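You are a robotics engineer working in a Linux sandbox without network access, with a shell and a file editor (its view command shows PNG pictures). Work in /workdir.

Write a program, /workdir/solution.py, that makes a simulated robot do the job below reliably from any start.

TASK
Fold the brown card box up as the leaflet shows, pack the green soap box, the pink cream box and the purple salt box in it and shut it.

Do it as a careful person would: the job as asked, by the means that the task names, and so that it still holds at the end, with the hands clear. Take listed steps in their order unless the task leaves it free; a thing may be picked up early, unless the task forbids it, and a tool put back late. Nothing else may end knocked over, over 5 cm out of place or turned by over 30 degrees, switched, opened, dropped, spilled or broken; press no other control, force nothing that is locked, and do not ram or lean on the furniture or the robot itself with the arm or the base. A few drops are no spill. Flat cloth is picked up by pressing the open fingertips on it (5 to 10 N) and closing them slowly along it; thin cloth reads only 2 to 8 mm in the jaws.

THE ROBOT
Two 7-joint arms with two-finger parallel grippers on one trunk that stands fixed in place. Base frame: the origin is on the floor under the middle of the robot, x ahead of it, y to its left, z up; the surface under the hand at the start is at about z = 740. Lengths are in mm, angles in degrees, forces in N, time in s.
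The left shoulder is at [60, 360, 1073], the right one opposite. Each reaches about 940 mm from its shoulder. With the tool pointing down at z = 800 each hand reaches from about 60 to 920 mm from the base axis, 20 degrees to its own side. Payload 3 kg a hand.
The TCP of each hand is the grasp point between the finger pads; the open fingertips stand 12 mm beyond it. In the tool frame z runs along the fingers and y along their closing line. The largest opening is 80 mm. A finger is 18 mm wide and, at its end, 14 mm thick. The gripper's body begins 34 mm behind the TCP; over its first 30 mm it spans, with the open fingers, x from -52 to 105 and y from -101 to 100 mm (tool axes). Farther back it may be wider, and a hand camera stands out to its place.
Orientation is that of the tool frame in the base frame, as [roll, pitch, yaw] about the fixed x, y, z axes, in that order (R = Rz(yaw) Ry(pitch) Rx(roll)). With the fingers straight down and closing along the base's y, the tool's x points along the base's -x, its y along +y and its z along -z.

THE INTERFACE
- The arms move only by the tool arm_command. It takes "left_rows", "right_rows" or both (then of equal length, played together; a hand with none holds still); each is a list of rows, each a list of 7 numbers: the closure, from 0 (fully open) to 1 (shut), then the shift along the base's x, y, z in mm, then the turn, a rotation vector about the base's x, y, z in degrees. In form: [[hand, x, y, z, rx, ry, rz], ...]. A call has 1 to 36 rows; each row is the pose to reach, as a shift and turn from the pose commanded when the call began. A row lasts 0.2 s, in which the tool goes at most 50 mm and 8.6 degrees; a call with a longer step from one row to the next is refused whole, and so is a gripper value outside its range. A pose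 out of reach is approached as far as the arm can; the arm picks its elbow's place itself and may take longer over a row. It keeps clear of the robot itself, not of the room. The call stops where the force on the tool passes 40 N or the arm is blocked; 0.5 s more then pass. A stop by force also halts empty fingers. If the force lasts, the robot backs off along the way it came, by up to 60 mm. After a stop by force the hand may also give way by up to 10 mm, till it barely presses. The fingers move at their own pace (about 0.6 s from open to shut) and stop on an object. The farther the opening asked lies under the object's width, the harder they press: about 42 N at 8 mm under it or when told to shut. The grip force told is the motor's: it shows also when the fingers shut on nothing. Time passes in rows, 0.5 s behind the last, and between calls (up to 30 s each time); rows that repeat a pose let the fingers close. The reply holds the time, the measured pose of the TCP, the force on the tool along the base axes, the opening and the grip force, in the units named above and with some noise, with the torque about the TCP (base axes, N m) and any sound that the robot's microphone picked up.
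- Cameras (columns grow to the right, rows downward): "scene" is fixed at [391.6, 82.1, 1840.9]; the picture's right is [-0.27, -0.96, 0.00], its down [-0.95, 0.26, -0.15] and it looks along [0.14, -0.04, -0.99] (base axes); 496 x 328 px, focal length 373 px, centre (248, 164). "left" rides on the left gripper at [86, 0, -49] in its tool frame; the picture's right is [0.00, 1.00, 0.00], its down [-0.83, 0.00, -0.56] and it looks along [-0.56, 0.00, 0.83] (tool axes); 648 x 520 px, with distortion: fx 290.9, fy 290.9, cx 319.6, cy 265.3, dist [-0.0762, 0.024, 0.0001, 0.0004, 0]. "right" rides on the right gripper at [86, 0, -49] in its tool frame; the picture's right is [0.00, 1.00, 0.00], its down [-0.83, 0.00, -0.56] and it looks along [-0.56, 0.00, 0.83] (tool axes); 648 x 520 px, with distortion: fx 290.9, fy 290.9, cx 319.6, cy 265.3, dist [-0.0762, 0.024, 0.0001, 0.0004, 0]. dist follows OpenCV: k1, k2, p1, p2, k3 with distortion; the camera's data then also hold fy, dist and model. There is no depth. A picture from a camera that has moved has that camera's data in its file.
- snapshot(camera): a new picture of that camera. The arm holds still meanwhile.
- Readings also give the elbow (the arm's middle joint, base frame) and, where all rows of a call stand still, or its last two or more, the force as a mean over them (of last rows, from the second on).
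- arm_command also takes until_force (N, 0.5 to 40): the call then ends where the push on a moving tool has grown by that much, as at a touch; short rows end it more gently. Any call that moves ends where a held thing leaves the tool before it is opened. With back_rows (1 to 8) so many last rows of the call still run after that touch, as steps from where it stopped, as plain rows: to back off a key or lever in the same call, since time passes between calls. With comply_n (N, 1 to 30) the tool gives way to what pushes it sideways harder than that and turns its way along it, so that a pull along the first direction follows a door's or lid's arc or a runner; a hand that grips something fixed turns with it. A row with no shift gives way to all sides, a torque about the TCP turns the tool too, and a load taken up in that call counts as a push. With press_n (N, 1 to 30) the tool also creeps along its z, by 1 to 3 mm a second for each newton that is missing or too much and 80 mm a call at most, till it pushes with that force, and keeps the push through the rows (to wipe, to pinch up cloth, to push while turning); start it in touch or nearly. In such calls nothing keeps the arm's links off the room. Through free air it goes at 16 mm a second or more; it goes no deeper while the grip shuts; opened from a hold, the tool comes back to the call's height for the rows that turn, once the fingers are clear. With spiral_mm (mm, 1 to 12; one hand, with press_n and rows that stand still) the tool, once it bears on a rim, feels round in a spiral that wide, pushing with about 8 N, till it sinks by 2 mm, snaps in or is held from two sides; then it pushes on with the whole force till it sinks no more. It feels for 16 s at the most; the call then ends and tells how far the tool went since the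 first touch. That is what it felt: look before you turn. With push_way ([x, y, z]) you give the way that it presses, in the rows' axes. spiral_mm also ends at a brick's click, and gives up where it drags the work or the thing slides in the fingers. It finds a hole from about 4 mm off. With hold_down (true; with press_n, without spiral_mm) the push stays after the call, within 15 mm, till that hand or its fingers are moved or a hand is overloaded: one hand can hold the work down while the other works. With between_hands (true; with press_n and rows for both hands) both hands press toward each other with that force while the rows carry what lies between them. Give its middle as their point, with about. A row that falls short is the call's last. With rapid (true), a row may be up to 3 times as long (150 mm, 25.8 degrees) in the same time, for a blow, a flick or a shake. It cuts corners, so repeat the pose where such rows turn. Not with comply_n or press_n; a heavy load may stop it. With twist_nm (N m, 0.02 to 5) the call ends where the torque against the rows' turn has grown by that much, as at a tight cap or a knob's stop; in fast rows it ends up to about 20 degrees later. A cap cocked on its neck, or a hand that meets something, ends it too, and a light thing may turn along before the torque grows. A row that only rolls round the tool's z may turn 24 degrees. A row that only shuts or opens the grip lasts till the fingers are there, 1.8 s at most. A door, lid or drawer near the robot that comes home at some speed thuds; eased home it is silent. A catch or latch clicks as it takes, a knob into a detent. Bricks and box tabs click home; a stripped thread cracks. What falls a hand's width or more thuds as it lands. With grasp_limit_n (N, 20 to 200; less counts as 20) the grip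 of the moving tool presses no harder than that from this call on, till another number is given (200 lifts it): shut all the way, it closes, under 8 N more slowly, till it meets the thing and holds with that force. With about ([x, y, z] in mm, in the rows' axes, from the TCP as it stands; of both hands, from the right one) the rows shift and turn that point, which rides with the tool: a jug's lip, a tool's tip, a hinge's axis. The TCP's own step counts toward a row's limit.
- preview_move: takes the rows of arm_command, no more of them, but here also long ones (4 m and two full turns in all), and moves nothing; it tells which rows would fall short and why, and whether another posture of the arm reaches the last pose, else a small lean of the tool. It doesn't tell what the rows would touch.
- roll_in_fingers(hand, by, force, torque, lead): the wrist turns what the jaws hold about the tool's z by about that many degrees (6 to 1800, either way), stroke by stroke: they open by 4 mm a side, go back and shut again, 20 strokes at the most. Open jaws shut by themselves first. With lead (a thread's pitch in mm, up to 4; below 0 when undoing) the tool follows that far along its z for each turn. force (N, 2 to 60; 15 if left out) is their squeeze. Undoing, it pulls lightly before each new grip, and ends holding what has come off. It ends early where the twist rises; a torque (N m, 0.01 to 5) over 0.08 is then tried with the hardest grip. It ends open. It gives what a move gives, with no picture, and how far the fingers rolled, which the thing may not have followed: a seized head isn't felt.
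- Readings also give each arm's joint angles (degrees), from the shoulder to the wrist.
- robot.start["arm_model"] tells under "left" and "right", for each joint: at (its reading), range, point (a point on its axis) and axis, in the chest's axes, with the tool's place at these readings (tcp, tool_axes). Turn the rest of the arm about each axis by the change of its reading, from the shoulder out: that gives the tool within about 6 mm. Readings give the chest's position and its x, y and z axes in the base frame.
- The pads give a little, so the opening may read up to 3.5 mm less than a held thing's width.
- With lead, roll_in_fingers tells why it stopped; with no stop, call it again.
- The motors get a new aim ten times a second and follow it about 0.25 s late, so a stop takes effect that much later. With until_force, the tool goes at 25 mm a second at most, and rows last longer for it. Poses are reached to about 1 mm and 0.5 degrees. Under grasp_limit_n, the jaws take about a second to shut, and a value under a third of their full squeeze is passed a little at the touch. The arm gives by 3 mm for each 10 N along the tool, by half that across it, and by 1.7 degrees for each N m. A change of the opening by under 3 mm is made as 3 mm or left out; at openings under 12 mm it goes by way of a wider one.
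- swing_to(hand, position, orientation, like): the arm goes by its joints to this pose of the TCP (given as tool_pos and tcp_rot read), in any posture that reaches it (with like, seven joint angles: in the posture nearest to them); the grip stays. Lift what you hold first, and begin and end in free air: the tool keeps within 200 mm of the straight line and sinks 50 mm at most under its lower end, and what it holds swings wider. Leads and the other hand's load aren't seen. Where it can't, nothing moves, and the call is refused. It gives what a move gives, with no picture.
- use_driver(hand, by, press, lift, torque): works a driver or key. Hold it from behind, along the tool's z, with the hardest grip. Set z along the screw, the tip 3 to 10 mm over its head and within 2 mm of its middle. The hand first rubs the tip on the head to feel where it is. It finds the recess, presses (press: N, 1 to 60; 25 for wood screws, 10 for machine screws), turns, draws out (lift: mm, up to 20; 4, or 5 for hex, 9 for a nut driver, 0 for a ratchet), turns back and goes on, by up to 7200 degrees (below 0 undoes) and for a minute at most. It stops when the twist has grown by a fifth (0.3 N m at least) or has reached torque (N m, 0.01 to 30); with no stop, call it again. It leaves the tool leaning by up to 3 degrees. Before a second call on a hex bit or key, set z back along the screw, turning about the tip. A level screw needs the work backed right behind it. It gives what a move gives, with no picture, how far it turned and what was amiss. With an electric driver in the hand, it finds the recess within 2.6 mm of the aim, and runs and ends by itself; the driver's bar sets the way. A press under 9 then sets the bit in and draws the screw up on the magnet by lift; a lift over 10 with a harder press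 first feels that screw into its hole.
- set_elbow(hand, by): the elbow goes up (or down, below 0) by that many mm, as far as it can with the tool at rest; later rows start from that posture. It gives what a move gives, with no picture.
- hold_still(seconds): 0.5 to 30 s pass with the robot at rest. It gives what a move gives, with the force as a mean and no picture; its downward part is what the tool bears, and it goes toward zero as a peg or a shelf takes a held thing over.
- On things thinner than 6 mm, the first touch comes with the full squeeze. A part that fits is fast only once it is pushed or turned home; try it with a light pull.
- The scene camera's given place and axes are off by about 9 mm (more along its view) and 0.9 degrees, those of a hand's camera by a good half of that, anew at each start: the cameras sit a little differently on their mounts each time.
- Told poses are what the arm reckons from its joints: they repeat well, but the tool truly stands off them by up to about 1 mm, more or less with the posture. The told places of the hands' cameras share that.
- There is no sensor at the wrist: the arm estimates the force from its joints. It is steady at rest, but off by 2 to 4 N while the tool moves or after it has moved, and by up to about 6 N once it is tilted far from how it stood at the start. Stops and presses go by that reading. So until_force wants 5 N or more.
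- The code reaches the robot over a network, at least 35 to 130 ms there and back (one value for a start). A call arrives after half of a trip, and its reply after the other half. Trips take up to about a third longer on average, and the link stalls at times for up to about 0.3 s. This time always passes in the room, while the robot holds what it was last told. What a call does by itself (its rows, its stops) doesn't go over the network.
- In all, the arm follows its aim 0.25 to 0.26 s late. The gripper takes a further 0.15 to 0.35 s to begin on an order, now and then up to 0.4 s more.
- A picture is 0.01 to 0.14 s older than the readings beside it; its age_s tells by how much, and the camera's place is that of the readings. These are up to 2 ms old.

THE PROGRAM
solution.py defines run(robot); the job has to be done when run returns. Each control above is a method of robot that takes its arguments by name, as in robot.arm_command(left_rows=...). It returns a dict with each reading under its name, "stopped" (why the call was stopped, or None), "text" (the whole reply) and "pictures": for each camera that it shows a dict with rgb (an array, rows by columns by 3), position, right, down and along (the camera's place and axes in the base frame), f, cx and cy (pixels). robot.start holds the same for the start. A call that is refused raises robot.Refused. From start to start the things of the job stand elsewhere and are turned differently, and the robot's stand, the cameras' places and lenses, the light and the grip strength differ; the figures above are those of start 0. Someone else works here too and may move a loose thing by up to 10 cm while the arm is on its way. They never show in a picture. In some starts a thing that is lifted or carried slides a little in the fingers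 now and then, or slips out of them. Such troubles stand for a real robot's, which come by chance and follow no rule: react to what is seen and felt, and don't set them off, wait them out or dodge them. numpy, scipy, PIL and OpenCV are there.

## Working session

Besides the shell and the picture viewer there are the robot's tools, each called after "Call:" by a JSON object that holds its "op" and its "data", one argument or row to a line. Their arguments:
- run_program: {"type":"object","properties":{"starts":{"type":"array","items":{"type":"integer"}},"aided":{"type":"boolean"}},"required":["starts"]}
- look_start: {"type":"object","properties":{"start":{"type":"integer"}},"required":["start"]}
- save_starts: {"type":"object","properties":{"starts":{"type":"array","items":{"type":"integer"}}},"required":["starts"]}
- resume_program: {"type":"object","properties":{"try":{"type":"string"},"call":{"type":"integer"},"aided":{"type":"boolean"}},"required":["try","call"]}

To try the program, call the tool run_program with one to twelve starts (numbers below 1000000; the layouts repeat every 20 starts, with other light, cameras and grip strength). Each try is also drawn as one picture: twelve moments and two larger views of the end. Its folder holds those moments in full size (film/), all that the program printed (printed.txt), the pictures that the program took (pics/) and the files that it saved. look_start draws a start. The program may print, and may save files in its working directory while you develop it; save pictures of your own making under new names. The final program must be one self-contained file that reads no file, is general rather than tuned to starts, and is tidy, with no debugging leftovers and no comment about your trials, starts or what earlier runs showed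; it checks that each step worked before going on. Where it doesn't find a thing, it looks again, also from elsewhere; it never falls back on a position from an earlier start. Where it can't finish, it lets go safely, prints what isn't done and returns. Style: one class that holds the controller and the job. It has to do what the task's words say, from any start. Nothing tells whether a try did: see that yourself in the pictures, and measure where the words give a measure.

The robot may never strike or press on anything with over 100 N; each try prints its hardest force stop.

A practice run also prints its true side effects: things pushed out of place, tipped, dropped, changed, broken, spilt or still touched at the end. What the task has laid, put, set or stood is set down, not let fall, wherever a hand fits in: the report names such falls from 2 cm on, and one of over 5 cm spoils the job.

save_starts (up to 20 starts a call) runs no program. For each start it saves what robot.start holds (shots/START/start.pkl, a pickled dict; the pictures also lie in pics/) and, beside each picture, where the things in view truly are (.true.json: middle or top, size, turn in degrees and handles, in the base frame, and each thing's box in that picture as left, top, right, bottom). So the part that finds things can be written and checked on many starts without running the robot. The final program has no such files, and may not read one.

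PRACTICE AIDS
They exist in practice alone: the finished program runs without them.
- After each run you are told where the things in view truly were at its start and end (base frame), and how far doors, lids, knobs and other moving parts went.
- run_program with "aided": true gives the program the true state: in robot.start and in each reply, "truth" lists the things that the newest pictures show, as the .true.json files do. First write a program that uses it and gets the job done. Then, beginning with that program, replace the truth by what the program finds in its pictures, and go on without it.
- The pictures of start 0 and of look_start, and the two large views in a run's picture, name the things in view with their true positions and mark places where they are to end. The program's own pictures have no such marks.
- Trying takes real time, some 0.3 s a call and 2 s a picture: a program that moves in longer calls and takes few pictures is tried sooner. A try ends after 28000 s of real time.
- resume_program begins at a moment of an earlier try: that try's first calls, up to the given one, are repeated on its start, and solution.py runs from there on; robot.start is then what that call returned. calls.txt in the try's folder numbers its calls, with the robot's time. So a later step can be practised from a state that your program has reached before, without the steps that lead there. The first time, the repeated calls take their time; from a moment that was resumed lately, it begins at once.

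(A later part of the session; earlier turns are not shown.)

Call:
{"op": "run_program", "data": {
  "starts": [416,411,419,417,418,414,415,400,401,402]
}}

```text
start 416: the program ran to its end; ended at 586 s after 349 calls; force stops 0; side effects: none; picture: runs/075_start416/film.png
truly, at the start (base frame, mm): brown card box middle [443.0, 124.0, 741.0], turned 14.0 degrees; green soap box middle [340.0, -260.0, 751.0], turned 4.0 degrees; brown card box inside top [443.0, 125.0, 743.0], turned 14.0 degrees; pink cream box middle [629.0, -128.0, 751.0], turned -118.0 degrees; purple salt box middle [580.0, -277.0, 751.0], turned 16.0 degrees; leaflet middle [799.0, 112.0, 873.0], turned -88.0 degrees; brown card box right side middle [556.0, 151.0, 741.0], turned to -0.0 degrees (shut 90.0, open 0.0); brown card box right back ear middle [528.0, 265.0, 741.0], turned to 0.0 degrees (shut 90.0, open 0.0); brown card box right front ear middle [583.0, 37.0, 741.0], turned to -0.0 degrees (shut 90.0, open 0.0); brown card box back wall middle [415.0, 241.0, 741.0], turned to -0.0 degrees (shut 90.0, open 0.0); brown card box right lid wing middle [488.0, 381.0, 741.0], turned to 0.0 degrees (shut 90.0, open 0.0); brown card box front wall middle [472.0, 6.0, 741.0], turned to -0.0 degrees (shut 90.0, open 0.0); brown card box wall top middle [480.0, -25.0, 741.0], turned to -0.0 degrees (shut 90.0, open 0.0); brown card box inner wall middle [487.0, -56.0, 741.0], turned to -0.0 degrees (shut 90.0, open 0.0); brown card box left front ear middle [359.0, -18.0, 741.0], turned to -0.0 degrees (shut 90.0, open 0.0); brown card box lid middle [387.0, 353.0, 741.0], turned to 0.0 degrees (shut 90.0, open 0.0)
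truly, at the end (base frame, mm): brown card box wall top middle [562.0, -234.0, 800.0], turned to 86.1 degrees (shut 90.0, open 0.0); brown card box front wall middle [562.0, -237.0, 771.0], turned to 89.5 degrees (shut 90.0, open 0.0); brown card box inner wall middle [562.0, -230.0, 771.0], turned to 93.1 degrees (shut 90.0, open 0.0); brown card box left side middle [475.0, -144.0, 771.0], turned to 89.6 degrees (shut 90.0, open 0.0); brown card box left lid wing middle [484.0, -140.0, 774.0], turned to 98.6 degrees (shut 90.0, open 0.0); brown card box lid middle [562.0, -138.0, 797.0], turned to 93.8 degrees (shut 90.0, open 0.0)
truly, parts that move: brown card box right side turns from 90 (shut) to 0 (open) degrees: -0 at the start, -0 to 158 on the way, 89.6 at the end; brown card box right back ear turns from 90 (shut) to 0 (open) degrees: 0 at the start, -67.2 to 158 on the way, 89.5 at the end; brown card box right front ear turns from 90 (shut) to 0 (open) degrees: -0 at the start, -68.3 to 150.8 on the way, 89.6 at the end; brown card box back wall turns from 90 (shut) to 0 (open) degrees: -0 at the start, -0.2 to 90.4 on the way, 88 at the end; brown card box right lid wing turns from 90 (shut) to 0 (open) degrees: 0 at the start, 0 to 165.9 on the way, 98.7 at the end; brown card box front wall turns from 90 (shut) to 0 (open) degrees: -0 at the start, -0 to 90.6 on the way, 89.5 at the end; brown card box wall top turns from 90 (shut) to 0 (open) degrees: -0 at the start, -0 to 89.7 on the way, 86.1 at the end; brown card box inner wall turns from 90 (shut) to 0 (open) degrees: -0 at the start, -1.5 to 102.5 on the way, 93.1 at the end
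The box is folded, packed and shut.

start 411: the program ran to its end; ended at 563 s after 344 calls; force stops 0; side effects: none; picture: runs/075_start411/film.png
truly, at the start (base frame, mm): brown card box middle [508.0, 233.0, 741.0], turned 6.0 degrees; green soap box middle [409.0, -63.0, 751.0], turned -112.0 degrees; brown card box inside top [507.0, 235.0, 743.0], turned 6.0 degrees; pink cream box middle [529.0, -86.0, 751.0], turned 118.0 degrees; purple salt box middle [649.0, -87.0, 751.0], turned 112.0 degrees; brown card box back wall middle [495.0, 354.0, 741.0], turned to -0.0 degrees (shut 90.0, open 0.0); brown card box left back ear middle [380.0, 338.0, 741.0], turned to 0.0 degrees (shut 90.0, open 0.0); brown card box left side middle [393.0, 221.0, 741.0], turned to 0.0 degrees (shut 90.0, open 0.0); brown card box right back ear middle [610.0, 363.0, 741.0], turned to 0.0 degrees (shut 90.0, open 0.0); brown card box lid middle [482.0, 468.0, 741.0], turned to 0.0 degrees (shut 90.0, open 0.0); brown card box right side middle [623.0, 246.0, 741.0], turned to -0.0 degrees (shut 90.0, open 0.0); brown card box left lid wing middle [377.0, 461.0, 741.0], turned to 0.0 degrees (shut 90.0, open 0.0); brown card box right lid wing middle [586.0, 483.0, 741.0], turned to 0.0 degrees (shut 90.0, open 0.0); brown card box front wall middle [521.0, 113.0, 741.0], turned to -0.0 degrees (shut 90.0, open 0.0); leaflet middle [763.0, 292.0, 873.0], turned -82.0 degrees; brown card box left front ear middle [405.0, 104.0, 741.0], turned to -0.0 degrees (shut 90.0, open 0.0)
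truly, at the end (base frame, mm): brown card box wall top middle [562.0, -235.0, 800.0], turned to 85.5 degrees (shut 90.0, open 0.0); brown card box front wall middle [562.0, -239.0, 771.0], turned to 89.5 degrees (shut 90.0, open 0.0); brown card box inner wall middle [562.0, -232.0, 771.0], turned to 93.7 degrees (shut 90.0, open 0.0); brown card box left side middle [475.0, -147.0, 771.0], turned to 89.6 degrees (shut 90.0, open 0.0); leaflet middle [763.0, 292.0, 873.0], turned -82.0 degrees; brown card box left lid wing middle [483.0, -143.0, 774.0], turned to 99.1 degrees (shut 90.0, open 0.0); brown card box lid middle [562.0, -140.0, 797.0], turned to 93.9 degrees (shut 90.0, open 0.0)
truly, parts that move: brown card box back wall turns from 90 (shut) to 0 (open) degrees: -0 at the start, -0.4 to 88.5 on the way, 88 at the end; brown card box left back ear turns from 90 (shut) to 0 (open) degrees: 0 at the start, -64.5 to 157.3 on the way, 89.5 at the end; brown card box left side turns from 90 (shut) to 0 (open) degrees: 0 at the start, 0 to 156.8 on the way, 89.6 at the end; brown card box right back ear turns from 90 (shut) to 0 (open) degrees: 0 at the start, -66.7 to 158.8 on the way, 89.5 at the end; brown card box lid turns from 90 (shut) to 0 (open) degrees: 0 at the start, -2.6 to 93.9 on the way, 93.9 at the end; brown card box right side turns from 90 (shut) to 0 (open) degrees: -0 at the start, -0 to 157.9 on the way, 89.8 at the end; brown card box left lid wing turns from 90 (shut) to 0 (open) degrees: 0 at the start, 0 to 167 on the way, 99.1 at the end; brown card box right lid wing turns from 90 (shut) to 0 (open) degrees: 0 at the start, 0 to 166.4 on the way, 98.8 at the end
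The box is folded, packed and shut.

start 419: the program ran to its end; ended at 582 s after 351 calls; force stops 0; side effects: none; picture: runs/075_start419/film.png
truly, at the start (base frame, mm): brown card box middle [452.0, 136.0, 741.0], turned -2.0 degrees; green soap box middle [511.0, -344.0, 751.0], turned 150.0 degrees; brown card box inside top [453.0, 138.0, 743.0], turned -2.0 degrees; pink cream box middle [416.0, -308.0, 751.0], turned 109.0 degrees; purple salt box middle [530.0, -171.0, 751.0], turned -20.0 degrees; brown card box right side middle [568.0, 131.0, 741.0], turned to -0.0 degrees (shut 90.0, open 0.0); brown card box right back ear middle [573.0, 249.0, 741.0], turned to 0.0 degrees (shut 90.0, open 0.0); leaflet middle [791.0, 249.0, 873.0], turned -110.0 degrees; brown card box right front ear middle [563.0, 14.0, 741.0], turned to -0.0 degrees (shut 90.0, open 0.0); brown card box back wall middle [458.0, 257.0, 741.0], turned to -0.0 degrees (shut 90.0, open 0.0); brown card box front wall middle [447.0, 15.0, 741.0], turned to -0.0 degrees (shut 90.0, open 0.0); brown card box inner wall middle [445.0, -49.0, 741.0], turned to -0.0 degrees (shut 90.0, open 0.0); brown card box wall top middle [446.0, -17.0, 741.0], turned to -0.0 degrees (shut 90.0, open 0.0); brown card box right lid wing middle [567.0, 371.0, 741.0], turned to 0.0 degrees (shut 90.0, open 0.0); brown card box left side middle [337.0, 141.0, 741.0], turned to -0.0 degrees (shut 90.0, open 0.0); brown card box lid middle [462.0, 372.0, 741.0], turned to 0.0 degrees (shut 90.0, open 0.0)
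truly, at the end (base frame, mm): brown card box wall top middle [545.0, -234.0, 800.0], turned to 86.0 degrees (shut 90.0, open 0.0); brown card box front wall middle [545.0, -238.0, 771.0], turned to 89.5 degrees (shut 90.0, open 0.0); brown card box inner wall middle [545.0, -231.0, 771.0], turned to 93.3 degrees (shut 90.0, open 0.0); brown card box left side middle [451.0, -154.0, 771.0], turned to 89.9 degrees (shut 90.0, open 0.0); brown card box left lid wing middle [459.0, -149.0, 774.0], turned to 98.6 degrees (shut 90.0, open 0.0); brown card box lid middle [537.0, -139.0, 797.0], turned to 93.9 degrees (shut 90.0, open 0.0); leaflet middle [791.0, 249.0, 873.0], turned -110.0 degrees; brown card box right lid wing middle [615.0, -135.0, 774.0], turned to 99.1 degrees (shut 90.0, open 0.0); brown card box right side middle [624.0, -139.0, 771.0], turned to 90.2 degrees (shut 90.0, open 0.0)
truly, parts that move: brown card box right side turns from 90 (shut) to 0 (open) degrees: -0 at the start, -0 to 157.3 on the way, 90.2 at the end; brown card box right back ear turns from 90 (shut) to 0 (open) degrees: 0 at the start, -64.2 to 158 on the way, 89.5 at the end; brown card box right front ear turns from 90 (shut) to 0 (open) degrees: -0 at the start, -66.3 to 151.2 on the way, 89.6 at the end; brown card box back wall turns from 90 (shut) to 0 (open) degrees: -0 at the start, -0.1 to 89 on the way, 88 at the end; brown card box front wall turns from 90 (shut) to 0 (open) degrees: -0 at the start, -0 to 90.6 on the way, 89.5 at the end; brown card box inner wall turns from 90 (shut) to 0 (open) degrees: -0 at the start, -1.6 to 109.7 on the way, 93.3 at the end; brown card box wall top turns from 90 (shut) to 0 (open) degrees: -0 at the start, -0 to 94.2 on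 the way, 86 at the end; brown card box right lid wing turns from 90 (shut) to 0 (open) degrees: 0 at the start, 0 to 167.1 on the way, 99.1 at the end
The box is folded, packed and shut.

start 417: the program ran to its end; ended at 602 s after 361 calls; force stops 0; side effects: none; picture: runs/075_start417/film.png
truly, at the start (base frame, mm): brown card box middle [439.0, 45.0, 741.0], turned 21.0 degrees; green soap box middle [494.0, -261.0, 751.0], turned 26.0 degrees; brown card box inside top [439.0, 47.0, 743.0], turned 21.0 degrees; pink cream box middle [412.0, -391.0, 751.0], turned -136.0 degrees; purple salt box middle [605.0, -242.0, 751.0], turned -135.0 degrees; brown card box left side middle [331.0, 4.0, 741.0], turned to 0.0 degrees (shut 90.0, open 0.0); brown card box back wall middle [396.0, 158.0, 741.0], turned to -0.0 degrees (shut 90.0, open 0.0); brown card box left back ear middle [289.0, 114.0, 741.0], turned to 0.0 degrees (shut 90.0, open 0.0); brown card box right side middle [547.0, 87.0, 741.0], turned to -0.0 degrees (shut 90.0, open 0.0); brown card box front wall middle [483.0, -67.0, 741.0], turned to -0.0 degrees (shut 90.0, open 0.0); brown card box left front ear middle [374.0, -106.0, 741.0], turned to -0.0 degrees (shut 90.0, open 0.0); brown card box right back ear middle [505.0, 197.0, 741.0], turned to 0.0 degrees (shut 90.0, open 0.0); brown card box wall top middle [494.0, -98.0, 741.0], turned to -0.0 degrees (shut 90.0, open 0.0); brown card box right front ear middle [589.0, -23.0, 741.0], turned to -0.0 degrees (shut 90.0, open 0.0); brown card box inner wall middle [506.0, -127.0, 741.0], turned to -0.0 degrees (shut 90.0, open 0.0); brown card box lid middle [354.0, 266.0, 741.0], turned to -0.0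 degrees (shut 90.0, open 0.0)
truly, at the end (base frame, mm): brown card box middle [562.0, -146.0, 741.0], turned 0.0 degrees; brown card box wall top middle [562.0, -235.0, 800.0], turned to 84.8 degrees (shut 90.0, open 0.0); brown card box front wall middle [562.0, -238.0, 771.0], turned to 89.5 degrees (shut 90.0, open 0.0); brown card box inner wall middle [562.0, -231.0, 771.0], turned to 94.4 degrees (shut 90.0, open 0.0); brown card box left side middle [475.0, -147.0, 771.0], turned to 89.7 degrees (shut 90.0, open 0.0); brown card box left lid wing middle [483.0, -143.0, 774.0], turned to 99.4 degrees (shut 90.0, open 0.0); brown card box lid middle [562.0, -139.0, 797.0], turned to 93.8 degrees (shut 90.0, open 0.0)
truly, parts that move: brown card box left side turns from 90 (shut) to 0 (open) degrees: 0 at the start, 0 to 156.8 on the way, 89.7 at the end; brown card box back wall turns from 90 (shut) to 0 (open) degrees: -0 at the start, -0.3 to 88.4 on the way, 88 at the end; brown card box left back ear turns from 90 (shut) to 0 (open) degrees: 0 at the start, -64.4 to 158.7 on the way, 89.5 at the end; brown card box right side turns from 90 (shut) to 0 (open) degrees: -0 at the start, -0 to 157.7 on the way, 89.9 at the end; brown card box front wall turns from 90 (shut) to 0 (open) degrees: -0 at the start, -0 to 90.6 on the way, 89.5 at the end; brown card box left front ear turns from 90 (shut) to 0 (open) degrees: -0 at the start, -64.5 to 150.7 on the way, 89.6 at the end; brown card box right back ear turns from 90 (shut) to 0 (open) degrees: 0 at the start, -65.2 to 159.4 on the way, 89.5 at the end; brown card box wall top turns from 90 (shut) to 0 (open) degrees: -0 at the start, -0 to 89.7 on the way, 84.8 at the end
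The box is folded, packed and shut.

start 418: the program ran to its end; ended at 546 s after 340 calls; force stops 0; side effects: none; picture: runs/075_start418/film.png
truly, at the start (base frame, mm): brown card box middle [457.0, 196.0, 741.0], turned -26.0 degrees; green soap box middle [531.0, -219.0, 751.0], turned -66.0 degrees; brown card box inside top [458.0, 197.0, 743.0], turned -26.0 degrees; pink cream box middle [386.0, -238.0, 751.0], turned 144.0 degrees; purple salt box middle [345.0, -100.0, 751.0], turned -6.0 degrees; brown card box right side middle [561.0, 145.0, 741.0], turned to -0.0 degrees (shut 90.0, open 0.0); leaflet middle [824.0, 152.0, 873.0], turned -81.0 degrees; brown card box right back ear middle [613.0, 250.0, 741.0], turned to 0.0 degrees (shut 90.0, open 0.0); brown card box right front ear middle [509.0, 39.0, 741.0], turned to -0.0 degrees (shut 90.0, open 0.0); brown card box back wall middle [511.0, 304.0, 741.0], turned to -0.0 degrees (shut 90.0, open 0.0); brown card box front wall middle [404.0, 88.0, 741.0], turned to -0.0 degrees (shut 90.0, open 0.0); brown card box right lid wing middle [658.0, 365.0, 741.0], turned to 0.0 degrees (shut 90.0, open 0.0); brown card box wall top middle [389.0, 59.0, 741.0], turned to -0.0 degrees (shut 90.0, open 0.0); brown card box lid middle [562.0, 408.0, 741.0], turned to 0.0 degrees (shut 90.0, open 0.0); brown card box inner wall middle [375.0, 30.0, 741.0], turned to -0.0 degrees (shut 90.0, open 0.0); brown card box left side middle [354.0, 247.0, 741.0], turned to -0.0 degrees (shut 90.0, open 0.0)
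truly, at the end (base frame, mm): brown card box wall top middle [558.0, -233.0, 800.0], turned to 86.2 degrees (shut 90.0, open 0.0); brown card box front wall middle [558.0, -237.0, 771.0], turned to 89.5 degrees (shut 90.0, open 0.0); brown card box inner wall middle [558.0, -229.0, 771.0], turned to 93.0 degrees (shut 90.0, open 0.0); brown card box lid flap middle [558.0, -225.0, 769.0], turned to 86.0 degrees (shut 90.0, open 0.0); brown card box left side middle [471.0, -145.0, 771.0], turned to 89.7 degrees (shut 90.0, open 0.0); brown card box left lid wing middle [479.0, -141.0, 774.0], turned to 99.1 degrees (shut 90.0, open 0.0); brown card box lid middle [558.0, -138.0, 797.0], turned to 93.9 degrees (shut 90.0, open 0.0)
truly, parts that move: brown card box right side turns from 90 (shut) to 0 (open) degrees: -0 at the start, -0 to 157.9 on the way, 90 at the end; brown card box right back ear turns from 90 (shut) to 0 (open) degrees: 0 at the start, -66.5 to 159.7 on the way, 89.5 at the end; brown card box right front ear turns from 90 (shut) to 0 (open) degrees: -0 at the start, -67.9 to 151.5 on the way, 89.6 at the end; brown card box back wall turns from 90 (shut) to 0 (open) degrees: -0 at the start, -0.3 to 88.5 on the way, 88 at the end; brown card box front wall turns from 90 (shut) to 0 (open) degrees: -0 at the start, -0 to 90.5 on the way, 89.5 at the end; brown card box right lid wing turns from 90 (shut) to 0 (open) degrees: 0 at the start, 0 to 166.3 on the way, 98.5 at the end; brown card box wall top turns from 90 (shut) to 0 (open) degrees: -0 at the start, -0 to 93.7 on the way, 86.2 at the end; brown card box lid turns from 90 (shut) to 0 (open) degrees: 0 at the start, -2.5 to 93.9 on the way, 93.9 at the end
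The box is folded, packed and shut.

start 414: the program ran to its end; ended at 593 s after 363 calls; force stops 1, the hardest at 40 N; side effects: none; picture: runs/075_start414/film.png
truly, at the start (base frame, mm): brown card box middle [499.0, 87.0, 741.0], turned -3.0 degrees; green soap box middle [698.0, -211.0, 751.0], turned -20.0 degrees; brown card box inside top [500.0, 89.0, 743.0], turned -3.0 degrees; pink cream box middle [575.0, -285.0, 751.0], turned 168.0 degrees; purple salt box middle [501.0, -198.0, 751.0], turned 55.0 degrees; brown card box right back ear middle [620.0, 199.0, 741.0], turned to 0.0 degrees (shut 90.0, open 0.0); brown card box back wall middle [505.0, 208.0, 741.0], turned to -0.0 degrees (shut 90.0, open 0.0); brown card box right side middle [615.0, 82.0, 741.0], turned to -0.0 degrees (shut 90.0, open 0.0); leaflet middle [814.0, 191.0, 873.0], turned -82.0 degrees; brown card box right lid wing middle [615.0, 322.0, 741.0], turned to 0.0 degrees (shut 90.0, open 0.0); brown card box lid middle [510.0, 323.0, 741.0], turned to 0.0 degrees (shut 90.0, open 0.0); brown card box left back ear middle [390.0, 210.0, 741.0], turned to 0.0 degrees (shut 90.0, open 0.0); brown card box right front ear middle [609.0, -36.0, 741.0], turned to -0.0 degrees (shut 90.0, open 0.0); brown card box left side middle [384.0, 92.0, 741.0], turned to 0.0 degrees (shut 90.0, open 0.0); brown card box front wall middle [494.0, -34.0, 741.0], turned to -0.0 degrees (shut 90.0, open 0.0); brown card box left lid wing middle [406.0, 331.0, 741.0], turned to 0.0 degrees (shut 90.0, open 0.0)
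truly, at the end (base frame, mm): brown card box wall top middle [562.0, -235.0, 800.0], turned to 86.3 degrees (shut 90.0, open 0.0); brown card box front wall middle [562.0, -238.0, 771.0], turned to 89.5 degrees (shut 90.0, open 0.0); brown card box inner wall middle [562.0, -231.0, 771.0], turned to 93.0 degrees (shut 90.0, open 0.0); brown card box left side middle [474.0, -148.0, 771.0], turned to 89.6 degrees (shut 90.0, open 0.0); brown card box left lid wing middle [482.0, -144.0, 774.0], turned to 99.8 degrees (shut 90.0, open 0.0); brown card box lid middle [560.0, -140.0, 797.0], turned to 93.9 degrees (shut 90.0, open 0.0)
truly, parts that move: brown card box right back ear turns from 90 (shut) to 0 (open) degrees: 0 at the start, -67.8 to 157.8 on the way, 89.5 at the end; brown card box back wall turns from 90 (shut) to 0 (open) degrees: -0 at the start, -0.6 to 88.3 on the way, 88 at the end; brown card box right side turns from 90 (shut) to 0 (open) degrees: -0 at the start, -0 to 158.1 on the way, 89.9 at the end; brown card box right lid wing turns from 90 (shut) to 0 (open) degrees: 0 at the start, 0 to 166.5 on the way, 98.9 at the end; brown card box lid turns from 90 (shut) to 0 (open) degrees: 0 at the start, -2.5 to 93.9 on the way, 93.9 at the end; brown card box left back ear turns from 90 (shut) to 0 (open) degrees: 0 at the start, -67.2 to 158.5 on the way, 89.5 at the end; brown card box right front ear turns from 90 (shut) to 0 (open) degrees: -0 at the start, -68.8 to 150 on the way, 89.6 at the end; brown card box left side turns from 90 (shut) to 0 (open) degrees: 0 at the start, 0 to 157.7 on the way, 89.6 at the end
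Trouble trying to fold the near wing: a move was cut short (stopped in row 10 (right hand): the force on the tool passed its limit at 40 N (the readings are from after the stop); the commanded pose is now the measured one).
The box is folded, packed and shut.

start 415: the program ran to its end; ended at 572 s after 340 calls; force stops 0; side effects: none; picture: runs/075_start415/film.png
truly, at the start (base frame, mm): brown card box middle [584.0, 67.0, 741.0], turned 1.0 degrees; green soap box middle [480.0, -239.0, 751.0], turned 173.0 degrees; brown card box inside top [584.0, 69.0, 743.0], turned 1.0 degrees; pink cream box middle [620.0, -201.0, 751.0], turned 9.0 degrees; purple salt box middle [636.0, -338.0, 751.0], turned -67.0 degrees; brown card box left side middle [468.0, 65.0, 741.0], turned to 0.0 degrees (shut 90.0, open 0.0); brown card box left front ear middle [471.0, -53.0, 741.0], turned to -0.0 degrees (shut 90.0, open 0.0); brown card box left back ear middle [466.0, 183.0, 741.0], turned to 0.0 degrees (shut 90.0, open 0.0); brown card box inner wall middle [587.0, -118.0, 741.0], turned to -0.0 degrees (shut 90.0, open 0.0); brown card box front wall middle [586.0, -54.0, 741.0], turned to -0.0 degrees (shut 90.0, open 0.0); brown card box back wall middle [582.0, 188.0, 741.0], turned to -0.0 degrees (shut 90.0, open 0.0); brown card box wall top middle [587.0, -86.0, 741.0], turned to -0.0 degrees (shut 90.0, open 0.0); brown card box left lid wing middle [475.0, 305.0, 741.0], turned to 0.0 degrees (shut 90.0, open 0.0); brown card box right side middle [700.0, 69.0, 741.0], turned to -0.0 degrees (shut 90.0, open 0.0); brown card box lid middle [580.0, 303.0, 741.0], turned to 0.0 degrees (shut 90.0, open 0.0); brown card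 box right front ear middle [702.0, -48.0, 741.0], turned to -0.0 degrees (shut 90.0, open 0.0)
truly, at the end (base frame, mm): brown card box wall top middle [560.0, -235.0, 800.0], turned to 84.9 degrees (shut 90.0, open 0.0); brown card box front wall middle [560.0, -238.0, 771.0], turned to 89.5 degrees (shut 90.0, open 0.0); brown card box inner wall middle [560.0, -231.0, 771.0], turned to 94.4 degrees (shut 90.0, open 0.0); brown card box left side middle [473.0, -147.0, 771.0], turned to 89.4 degrees (shut 90.0, open 0.0); brown card box left lid wing middle [481.0, -143.0, 775.0], turned to 98.1 degrees (shut 90.0, open 0.0); brown card box lid middle [559.0, -140.0, 798.0], turned to 92.8 degrees (shut 90.0, open 0.0)
truly, parts that move: brown card box left side turns from 90 (shut) to 0 (open) degrees: 0 at the start, 0 to 157.3 on the way, 89.4 at the end; brown card box left front ear turns from 90 (shut) to 0 (open) degrees: -0 at the start, -65.9 to 150.8 on the way, 89.6 at the end; brown card box left back ear turns from 90 (shut) to 0 (open) degrees: 0 at the start, -65.9 to 155.5 on the way, 89.9 at the end; brown card box inner wall turns from 90 (shut) to 0 (open) degrees: -0 at the start, -1.1 to 107.7 on the way, 94.4 at the end; brown card box front wall turns from 90 (shut) to 0 (open) degrees: -0 at the start, -0 to 90.5 on the way, 89.5 at the end; brown card box back wall turns from 90 (shut) to 0 (open) degrees: -0 at the start, -0.3 to 88.5 on the way, 88.1 at the end; brown card box wall top turns from 90 (shut) to 0 (open) degrees: -0 at the start, -0 to 92.3 on the way, 84.9 at the end; brown card box left lid wing turns from 90 (shut) to 0 (open) degrees: 0 at the start, 0 to 165.5 on the way, 98.1 at the end
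The box is folded, packed and shut.

start 400: the program ran to its end; ended at 569 s after 360 calls; force stops 1, the hardest at 40 N; side effects: none; picture: runs/075_start400/film.png
truly, at the start (base frame, mm): brown card box middle [687.0, 136.0, 741.0], turned 35.0 degrees; green soap box middle [445.0, -235.0, 751.0], turned -121.0 degrees; brown card box inside top [686.0, 138.0, 743.0], turned 35.0 degrees; pink cream box middle [558.0, -128.0, 751.0], turned -115.0 degrees; purple salt box middle [445.0, -75.0, 751.0], turned 100.0 degrees; brown card box lid middle [550.0, 329.0, 741.0], turned to 0.0 degrees (shut 90.0, open 0.0); brown card box back wall middle [617.0, 235.0, 741.0], turned to -0.0 degrees (shut 90.0, open 0.0); brown card box right lid wing middle [634.0, 393.0, 741.0], turned to 0.0 degrees (shut 90.0, open 0.0); brown card box right back ear middle [713.0, 299.0, 741.0], turned to 0.0 degrees (shut 90.0, open 0.0); brown card box left lid wing middle [463.0, 272.0, 741.0], turned to 0.0 degrees (shut 90.0, open 0.0); brown card box left back ear middle [525.0, 166.0, 741.0], turned to 0.0 degrees (shut 90.0, open 0.0); brown card box lid flap middle [487.0, 420.0, 741.0], turned to 0.0 degrees (shut 90.0, open 0.0); brown card box right side middle [781.0, 203.0, 741.0], turned to -0.0 degrees (shut 90.0, open 0.0); brown card box left side middle [592.0, 69.0, 741.0], turned to 0.0 degrees (shut 90.0, open 0.0); brown card box front wall middle [756.0, 37.0, 741.0], turned to -0.0 degrees (shut 90.0, open 0.0); leaflet middle [969.0, 228.0, 873.0], turned -87.0 degrees
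truly, at the end (base frame, mm): brown card box middle [553.0, -147.0, 741.0], turned 2.0 degrees; brown card box wall top middle [555.0, -236.0, 800.0], turned to 86.5 degrees (shut 90.0, open 0.0); brown card box front wall middle [556.0, -239.0, 771.0], turned to 89.5 degrees (shut 90.0, open 0.0); brown card box inner wall middle [555.0, -232.0, 771.0], turned to 92.8 degrees (shut 90.0, open 0.0); brown card box left side middle [466.0, -149.0, 771.0], turned to 89.5 degrees (shut 90.0, open 0.0); brown card box left lid wing middle [474.0, -145.0, 775.0], turned to 98.0 degrees (shut 90.0, open 0.0); brown card box lid middle [553.0, -140.0, 798.0], turned to 93.3 degrees (shut 90.0, open 0.0); small drawer middle [502.0, -850.0, 759.0], turned -90.0 degrees
truly, parts that move: brown card box lid turns from 90 (shut) to 0 (open) degrees: 0 at the start, -2.6 to 93.3 on the way, 93.3 at the end; brown card box back wall turns from 90 (shut) to 0 (open) degrees: -0 at the start, -0.3 to 90 on the way, 87.9 at the end; brown card box right lid wing turns from 90 (shut) to 0 (open) degrees: 0 at the start, 0 to 168 on the way, 99.4 at the end; brown card box right back ear turns from 90 (shut) to 0 (open) degrees: 0 at the start, -68 to 158.2 on the way, 89.5 at the end; brown card box left lid wing turns from 90 (shut) to 0 (open) degrees: 0 at the start, 0 to 165.6 on the way, 98 at the end; brown card box left back ear turns from 90 (shut) to 0 (open) degrees: 0 at the start, -65.9 to 158.3 on the way, 89.5 at the end; brown card box lid flap turns from 90 (shut) to 0 (open) degrees: 0 at the start, 0 to 104.3 on the way, 86.6 at the end; brown card box right side turns from 90 (shut) to 0 (open) degrees: -0 at the start, -0 to 157.9 on the way, 89.5 at the end
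Trouble trying to raise the first side: a move was cut short (stopped in row 10 (left hand): the force on the tool passed its limit at 40 N (the readings are from after the stop); the commanded pose is now the measured one).
The box is folded, packed and shut.

start 401: the program ran to its end; ended at 545 s after 346 calls; force stops 1, the hardest at 40 N; side effects: none; picture: runs/075_start401/film.png
truly, at the start (base frame, mm): brown card box middle [621.0, 94.0, 741.0], turned 5.0 degrees; green soap box middle [593.0, -253.0, 751.0], turned -24.0 degrees; brown card box inside top [621.0, 95.0, 743.0], turned 5.0 degrees; pink cream box middle [478.0, -146.0, 751.0], turned 80.0 degrees; purple salt box middle [718.0, -182.0, 751.0], turned -3.0 degrees; brown card box back wall middle [610.0, 214.0, 741.0], turned to -0.0 degrees (shut 90.0, open 0.0); brown card box left back ear middle [496.0, 200.0, 741.0], turned to 0.0 degrees (shut 90.0, open 0.0); brown card box left side middle [506.0, 83.0, 741.0], turned to -0.0 degrees (shut 90.0, open 0.0); brown card box right back ear middle [726.0, 221.0, 741.0], turned to 0.0 degrees (shut 90.0, open 0.0); brown card box lid middle [600.0, 329.0, 741.0], turned to 0.0 degrees (shut 90.0, open 0.0); brown card box right side middle [737.0, 104.0, 741.0], turned to -0.0 degrees (shut 90.0, open 0.0); brown card box left lid wing middle [495.0, 323.0, 741.0], turned to 0.0 degrees (shut 90.0, open 0.0); brown card box front wall middle [632.0, -27.0, 741.0], turned to -0.0 degrees (shut 90.0, open 0.0); brown card box right lid wing middle [704.0, 342.0, 741.0], turned to 0.0 degrees (shut 90.0, open 0.0); brown card box left front ear middle [517.0, -34.0, 741.0], turned to -0.0 degrees (shut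 90.0, open 0.0); brown card box wall top middle [635.0, -59.0, 741.0], turned to -0.0 degrees (shut 90.0, open 0.0)
truly, at the end (base frame, mm): brown card box middle [552.0, -146.0, 741.0], turned 2.0 degrees; brown card box wall top middle [554.0, -234.0, 800.0], turned to 84.8 degrees (shut 90.0, open 0.0); brown card box front wall middle [554.0, -237.0, 771.0], turned to 89.5 degrees (shut 90.0, open 0.0); brown card box inner wall middle [554.0, -230.0, 771.0], turned to 94.5 degrees (shut 90.0, open 0.0); brown card box left side middle [465.0, -148.0, 771.0], turned to 89.6 degrees (shut 90.0, open 0.0); brown card box left lid wing middle [474.0, -143.0, 774.0], turned to 99.4 degrees (shut 90.0, open 0.0); brown card box lid middle [552.0, -139.0, 797.0], turned to 93.9 degrees (shut 90.0, open 0.0)
truly, parts that move: brown card box back wall turns from 90 (shut) to 0 (open) degrees: -0 at the start, -0.3 to 88.9 on the way, 88 at the end; brown card box left back ear turns from 90 (shut) to 0 (open) degrees: 0 at the start, -67.7 to 158.3 on the way, 89.5 at the end; brown card box left side turns from 90 (shut) to 0 (open) degrees: -0 at the start, -0 to 157.8 on the way, 89.6 at the end; brown card box right back ear turns from 90 (shut) to 0 (open) degrees: 0 at the start, -68 to 156.9 on the way, 89.5 at the end; brown card box lid turns from 90 (shut) to 0 (open) degrees: 0 at the start, -2.6 to 93.9 on the way, 93.9 at the end; brown card box right side turns from 90 (shut) to 0 (open) degrees: -0 at the start, -0 to 158 on the way, 89.6 at the end; brown card box left lid wing turns from 90 (shut) to 0 (open) degrees: 0 at the start, 0 to 167.3 on the way, 99.4 at the end; brown card box front wall turns from 90 (shut) to 0 (open) degrees: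 -0 at the start, -0 to 90.6 on the way, 89.5 at the end
Trouble trying to raise the first side: a move was cut short (stopped in row 10 (left hand): the force on the tool passed its limit at 40 N (the readings are from after the stop); the commanded pose is now the measured one).
The box is folded, packed and shut.

start 402: the program ran to its end; ended at 530 s after 330 calls; force stops 0; side effects: none; picture: runs/075_start402/film.png
truly, at the start (base frame, mm): brown card box middle [515.0, 122.0, 741.0], turned 6.0 degrees; green soap box middle [447.0, -246.0, 751.0], turned -50.0 degrees; brown card box inside top [515.0, 124.0, 743.0], turned 6.0 degrees; pink cream box middle [549.0, -190.0, 751.0], turned 133.0 degrees; purple salt box middle [701.0, -128.0, 751.0], turned -135.0 degrees; brown card box right back ear middle [617.0, 252.0, 741.0], turned to 0.0 degrees (shut 90.0, open 0.0); brown card box inner wall middle [535.0, -62.0, 741.0], turned to -0.0 degrees (shut 90.0, open 0.0); brown card box right side middle [630.0, 135.0, 741.0], turned to -0.0 degrees (shut 90.0, open 0.0); brown card box wall top middle [532.0, -30.0, 741.0], turned to -0.0 degrees (shut 90.0, open 0.0); leaflet middle [912.0, 251.0, 873.0], turned -105.0 degrees; brown card box back wall middle [502.0, 242.0, 741.0], turned to -0.0 degrees (shut 90.0, open 0.0); brown card box right lid wing middle [593.0, 372.0, 741.0], turned to 0.0 degrees (shut 90.0, open 0.0); brown card box front wall middle [528.0, 2.0, 741.0], turned to -0.0 degrees (shut 90.0, open 0.0); brown card box right front ear middle [643.0, 18.0, 741.0], turned to -0.0 degrees (shut 90.0, open 0.0); brown card box lid middle [489.0, 357.0, 741.0], turned to 0.0 degrees (shut 90.0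, open 0.0); brown card box left front ear middle [413.0, -7.0, 741.0], turned to -0.0 degrees (shut 90.0, open 0.0)
truly, at the end (base frame, mm): brown card box wall top middle [542.0, -217.0, 800.0], turned to 86.8 degrees (shut 90.0, open 0.0); brown card box front wall middle [542.0, -221.0, 771.0], turned to 89.5 degrees (shut 90.0, open 0.0); brown card box inner wall middle [541.0, -214.0, 771.0], turned to 92.5 degrees (shut 90.0, open 0.0); brown card box left side middle [452.0, -132.0, 771.0], turned to 89.6 degrees (shut 90.0, open 0.0); brown card box left lid wing middle [460.0, -127.0, 774.0], turned to 98.6 degrees (shut 90.0, open 0.0); brown card box lid middle [538.0, -122.0, 797.0], turned to 93.9 degrees (shut 90.0, open 0.0); brown card box right lid wing middle [617.0, -122.0, 774.0], turned to 98.7 degrees (shut 90.0, open 0.0); brown card box right side middle [625.0, -126.0, 771.0], turned to 89.6 degrees (shut 90.0, open 0.0)
truly, parts that move: brown card box right back ear turns from 90 (shut) to 0 (open) degrees: 0 at the start, -68.2 to 157.9 on the way, 89.5 at the end; brown card box inner wall turns from 90 (shut) to 0 (open) degrees: -0 at the start, -1.3 to 109 on the way, 92.5 at the end; brown card box right side turns from 90 (shut) to 0 (open) degrees: -0 at the start, -0 to 158 on the way, 89.6 at the end; brown card box wall top turns from 90 (shut) to 0 (open) degrees: -0 at the start, -0 to 92.5 on the way, 86.8 at the end; brown card box back wall turns from 90 (shut) to 0 (open) degrees: -0 at the start, -0.1 to 88.6 on the way, 88 at the end; brown card box right lid wing turns from 90 (shut) to 0 (open) degrees: 0 at the start, 0 to 166.2 on the way, 98.7 at the end; brown card box front wall turns from 90 (shut)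 to 0 (open) degrees: -0 at the start, -0 to 90.5 on the way, 89.5 at the end; brown card box right front ear turns from 90 (shut) to 0 (open) degrees: -0 at the start, -68.3 to 150.8 on the way, 89.6 at the end
The box is folded, packed and shut.
```

```bash
cd /workdir && cmp solution.py dev/final_v2.py && echo same && wc -l solution.py && ls -d runs/075* && ls runs/075_start400 && ls runs/075_start400/pics | tail -20
```

```text
same
1283 solution.py
runs/075_start400
runs/075_start401
runs/075_start402
runs/075_start411
runs/075_start414
runs/075_start415
runs/075_start416
runs/075_start417
runs/075_start418
runs/075_start419
calls.txt
film
film.png
pics
printed.txt
solution.py
326_right.json
326_right.png
327_left.json
327_left.png
334_left.json
334_left.png
355_left.json
355_left.png
378_left.json
378_left.png
384_right.json
384_right.png
389_left.json
389_left.png
403_left.json
403_left.png
404_right.json
404_right.png
405_left.json
405_left.png
```

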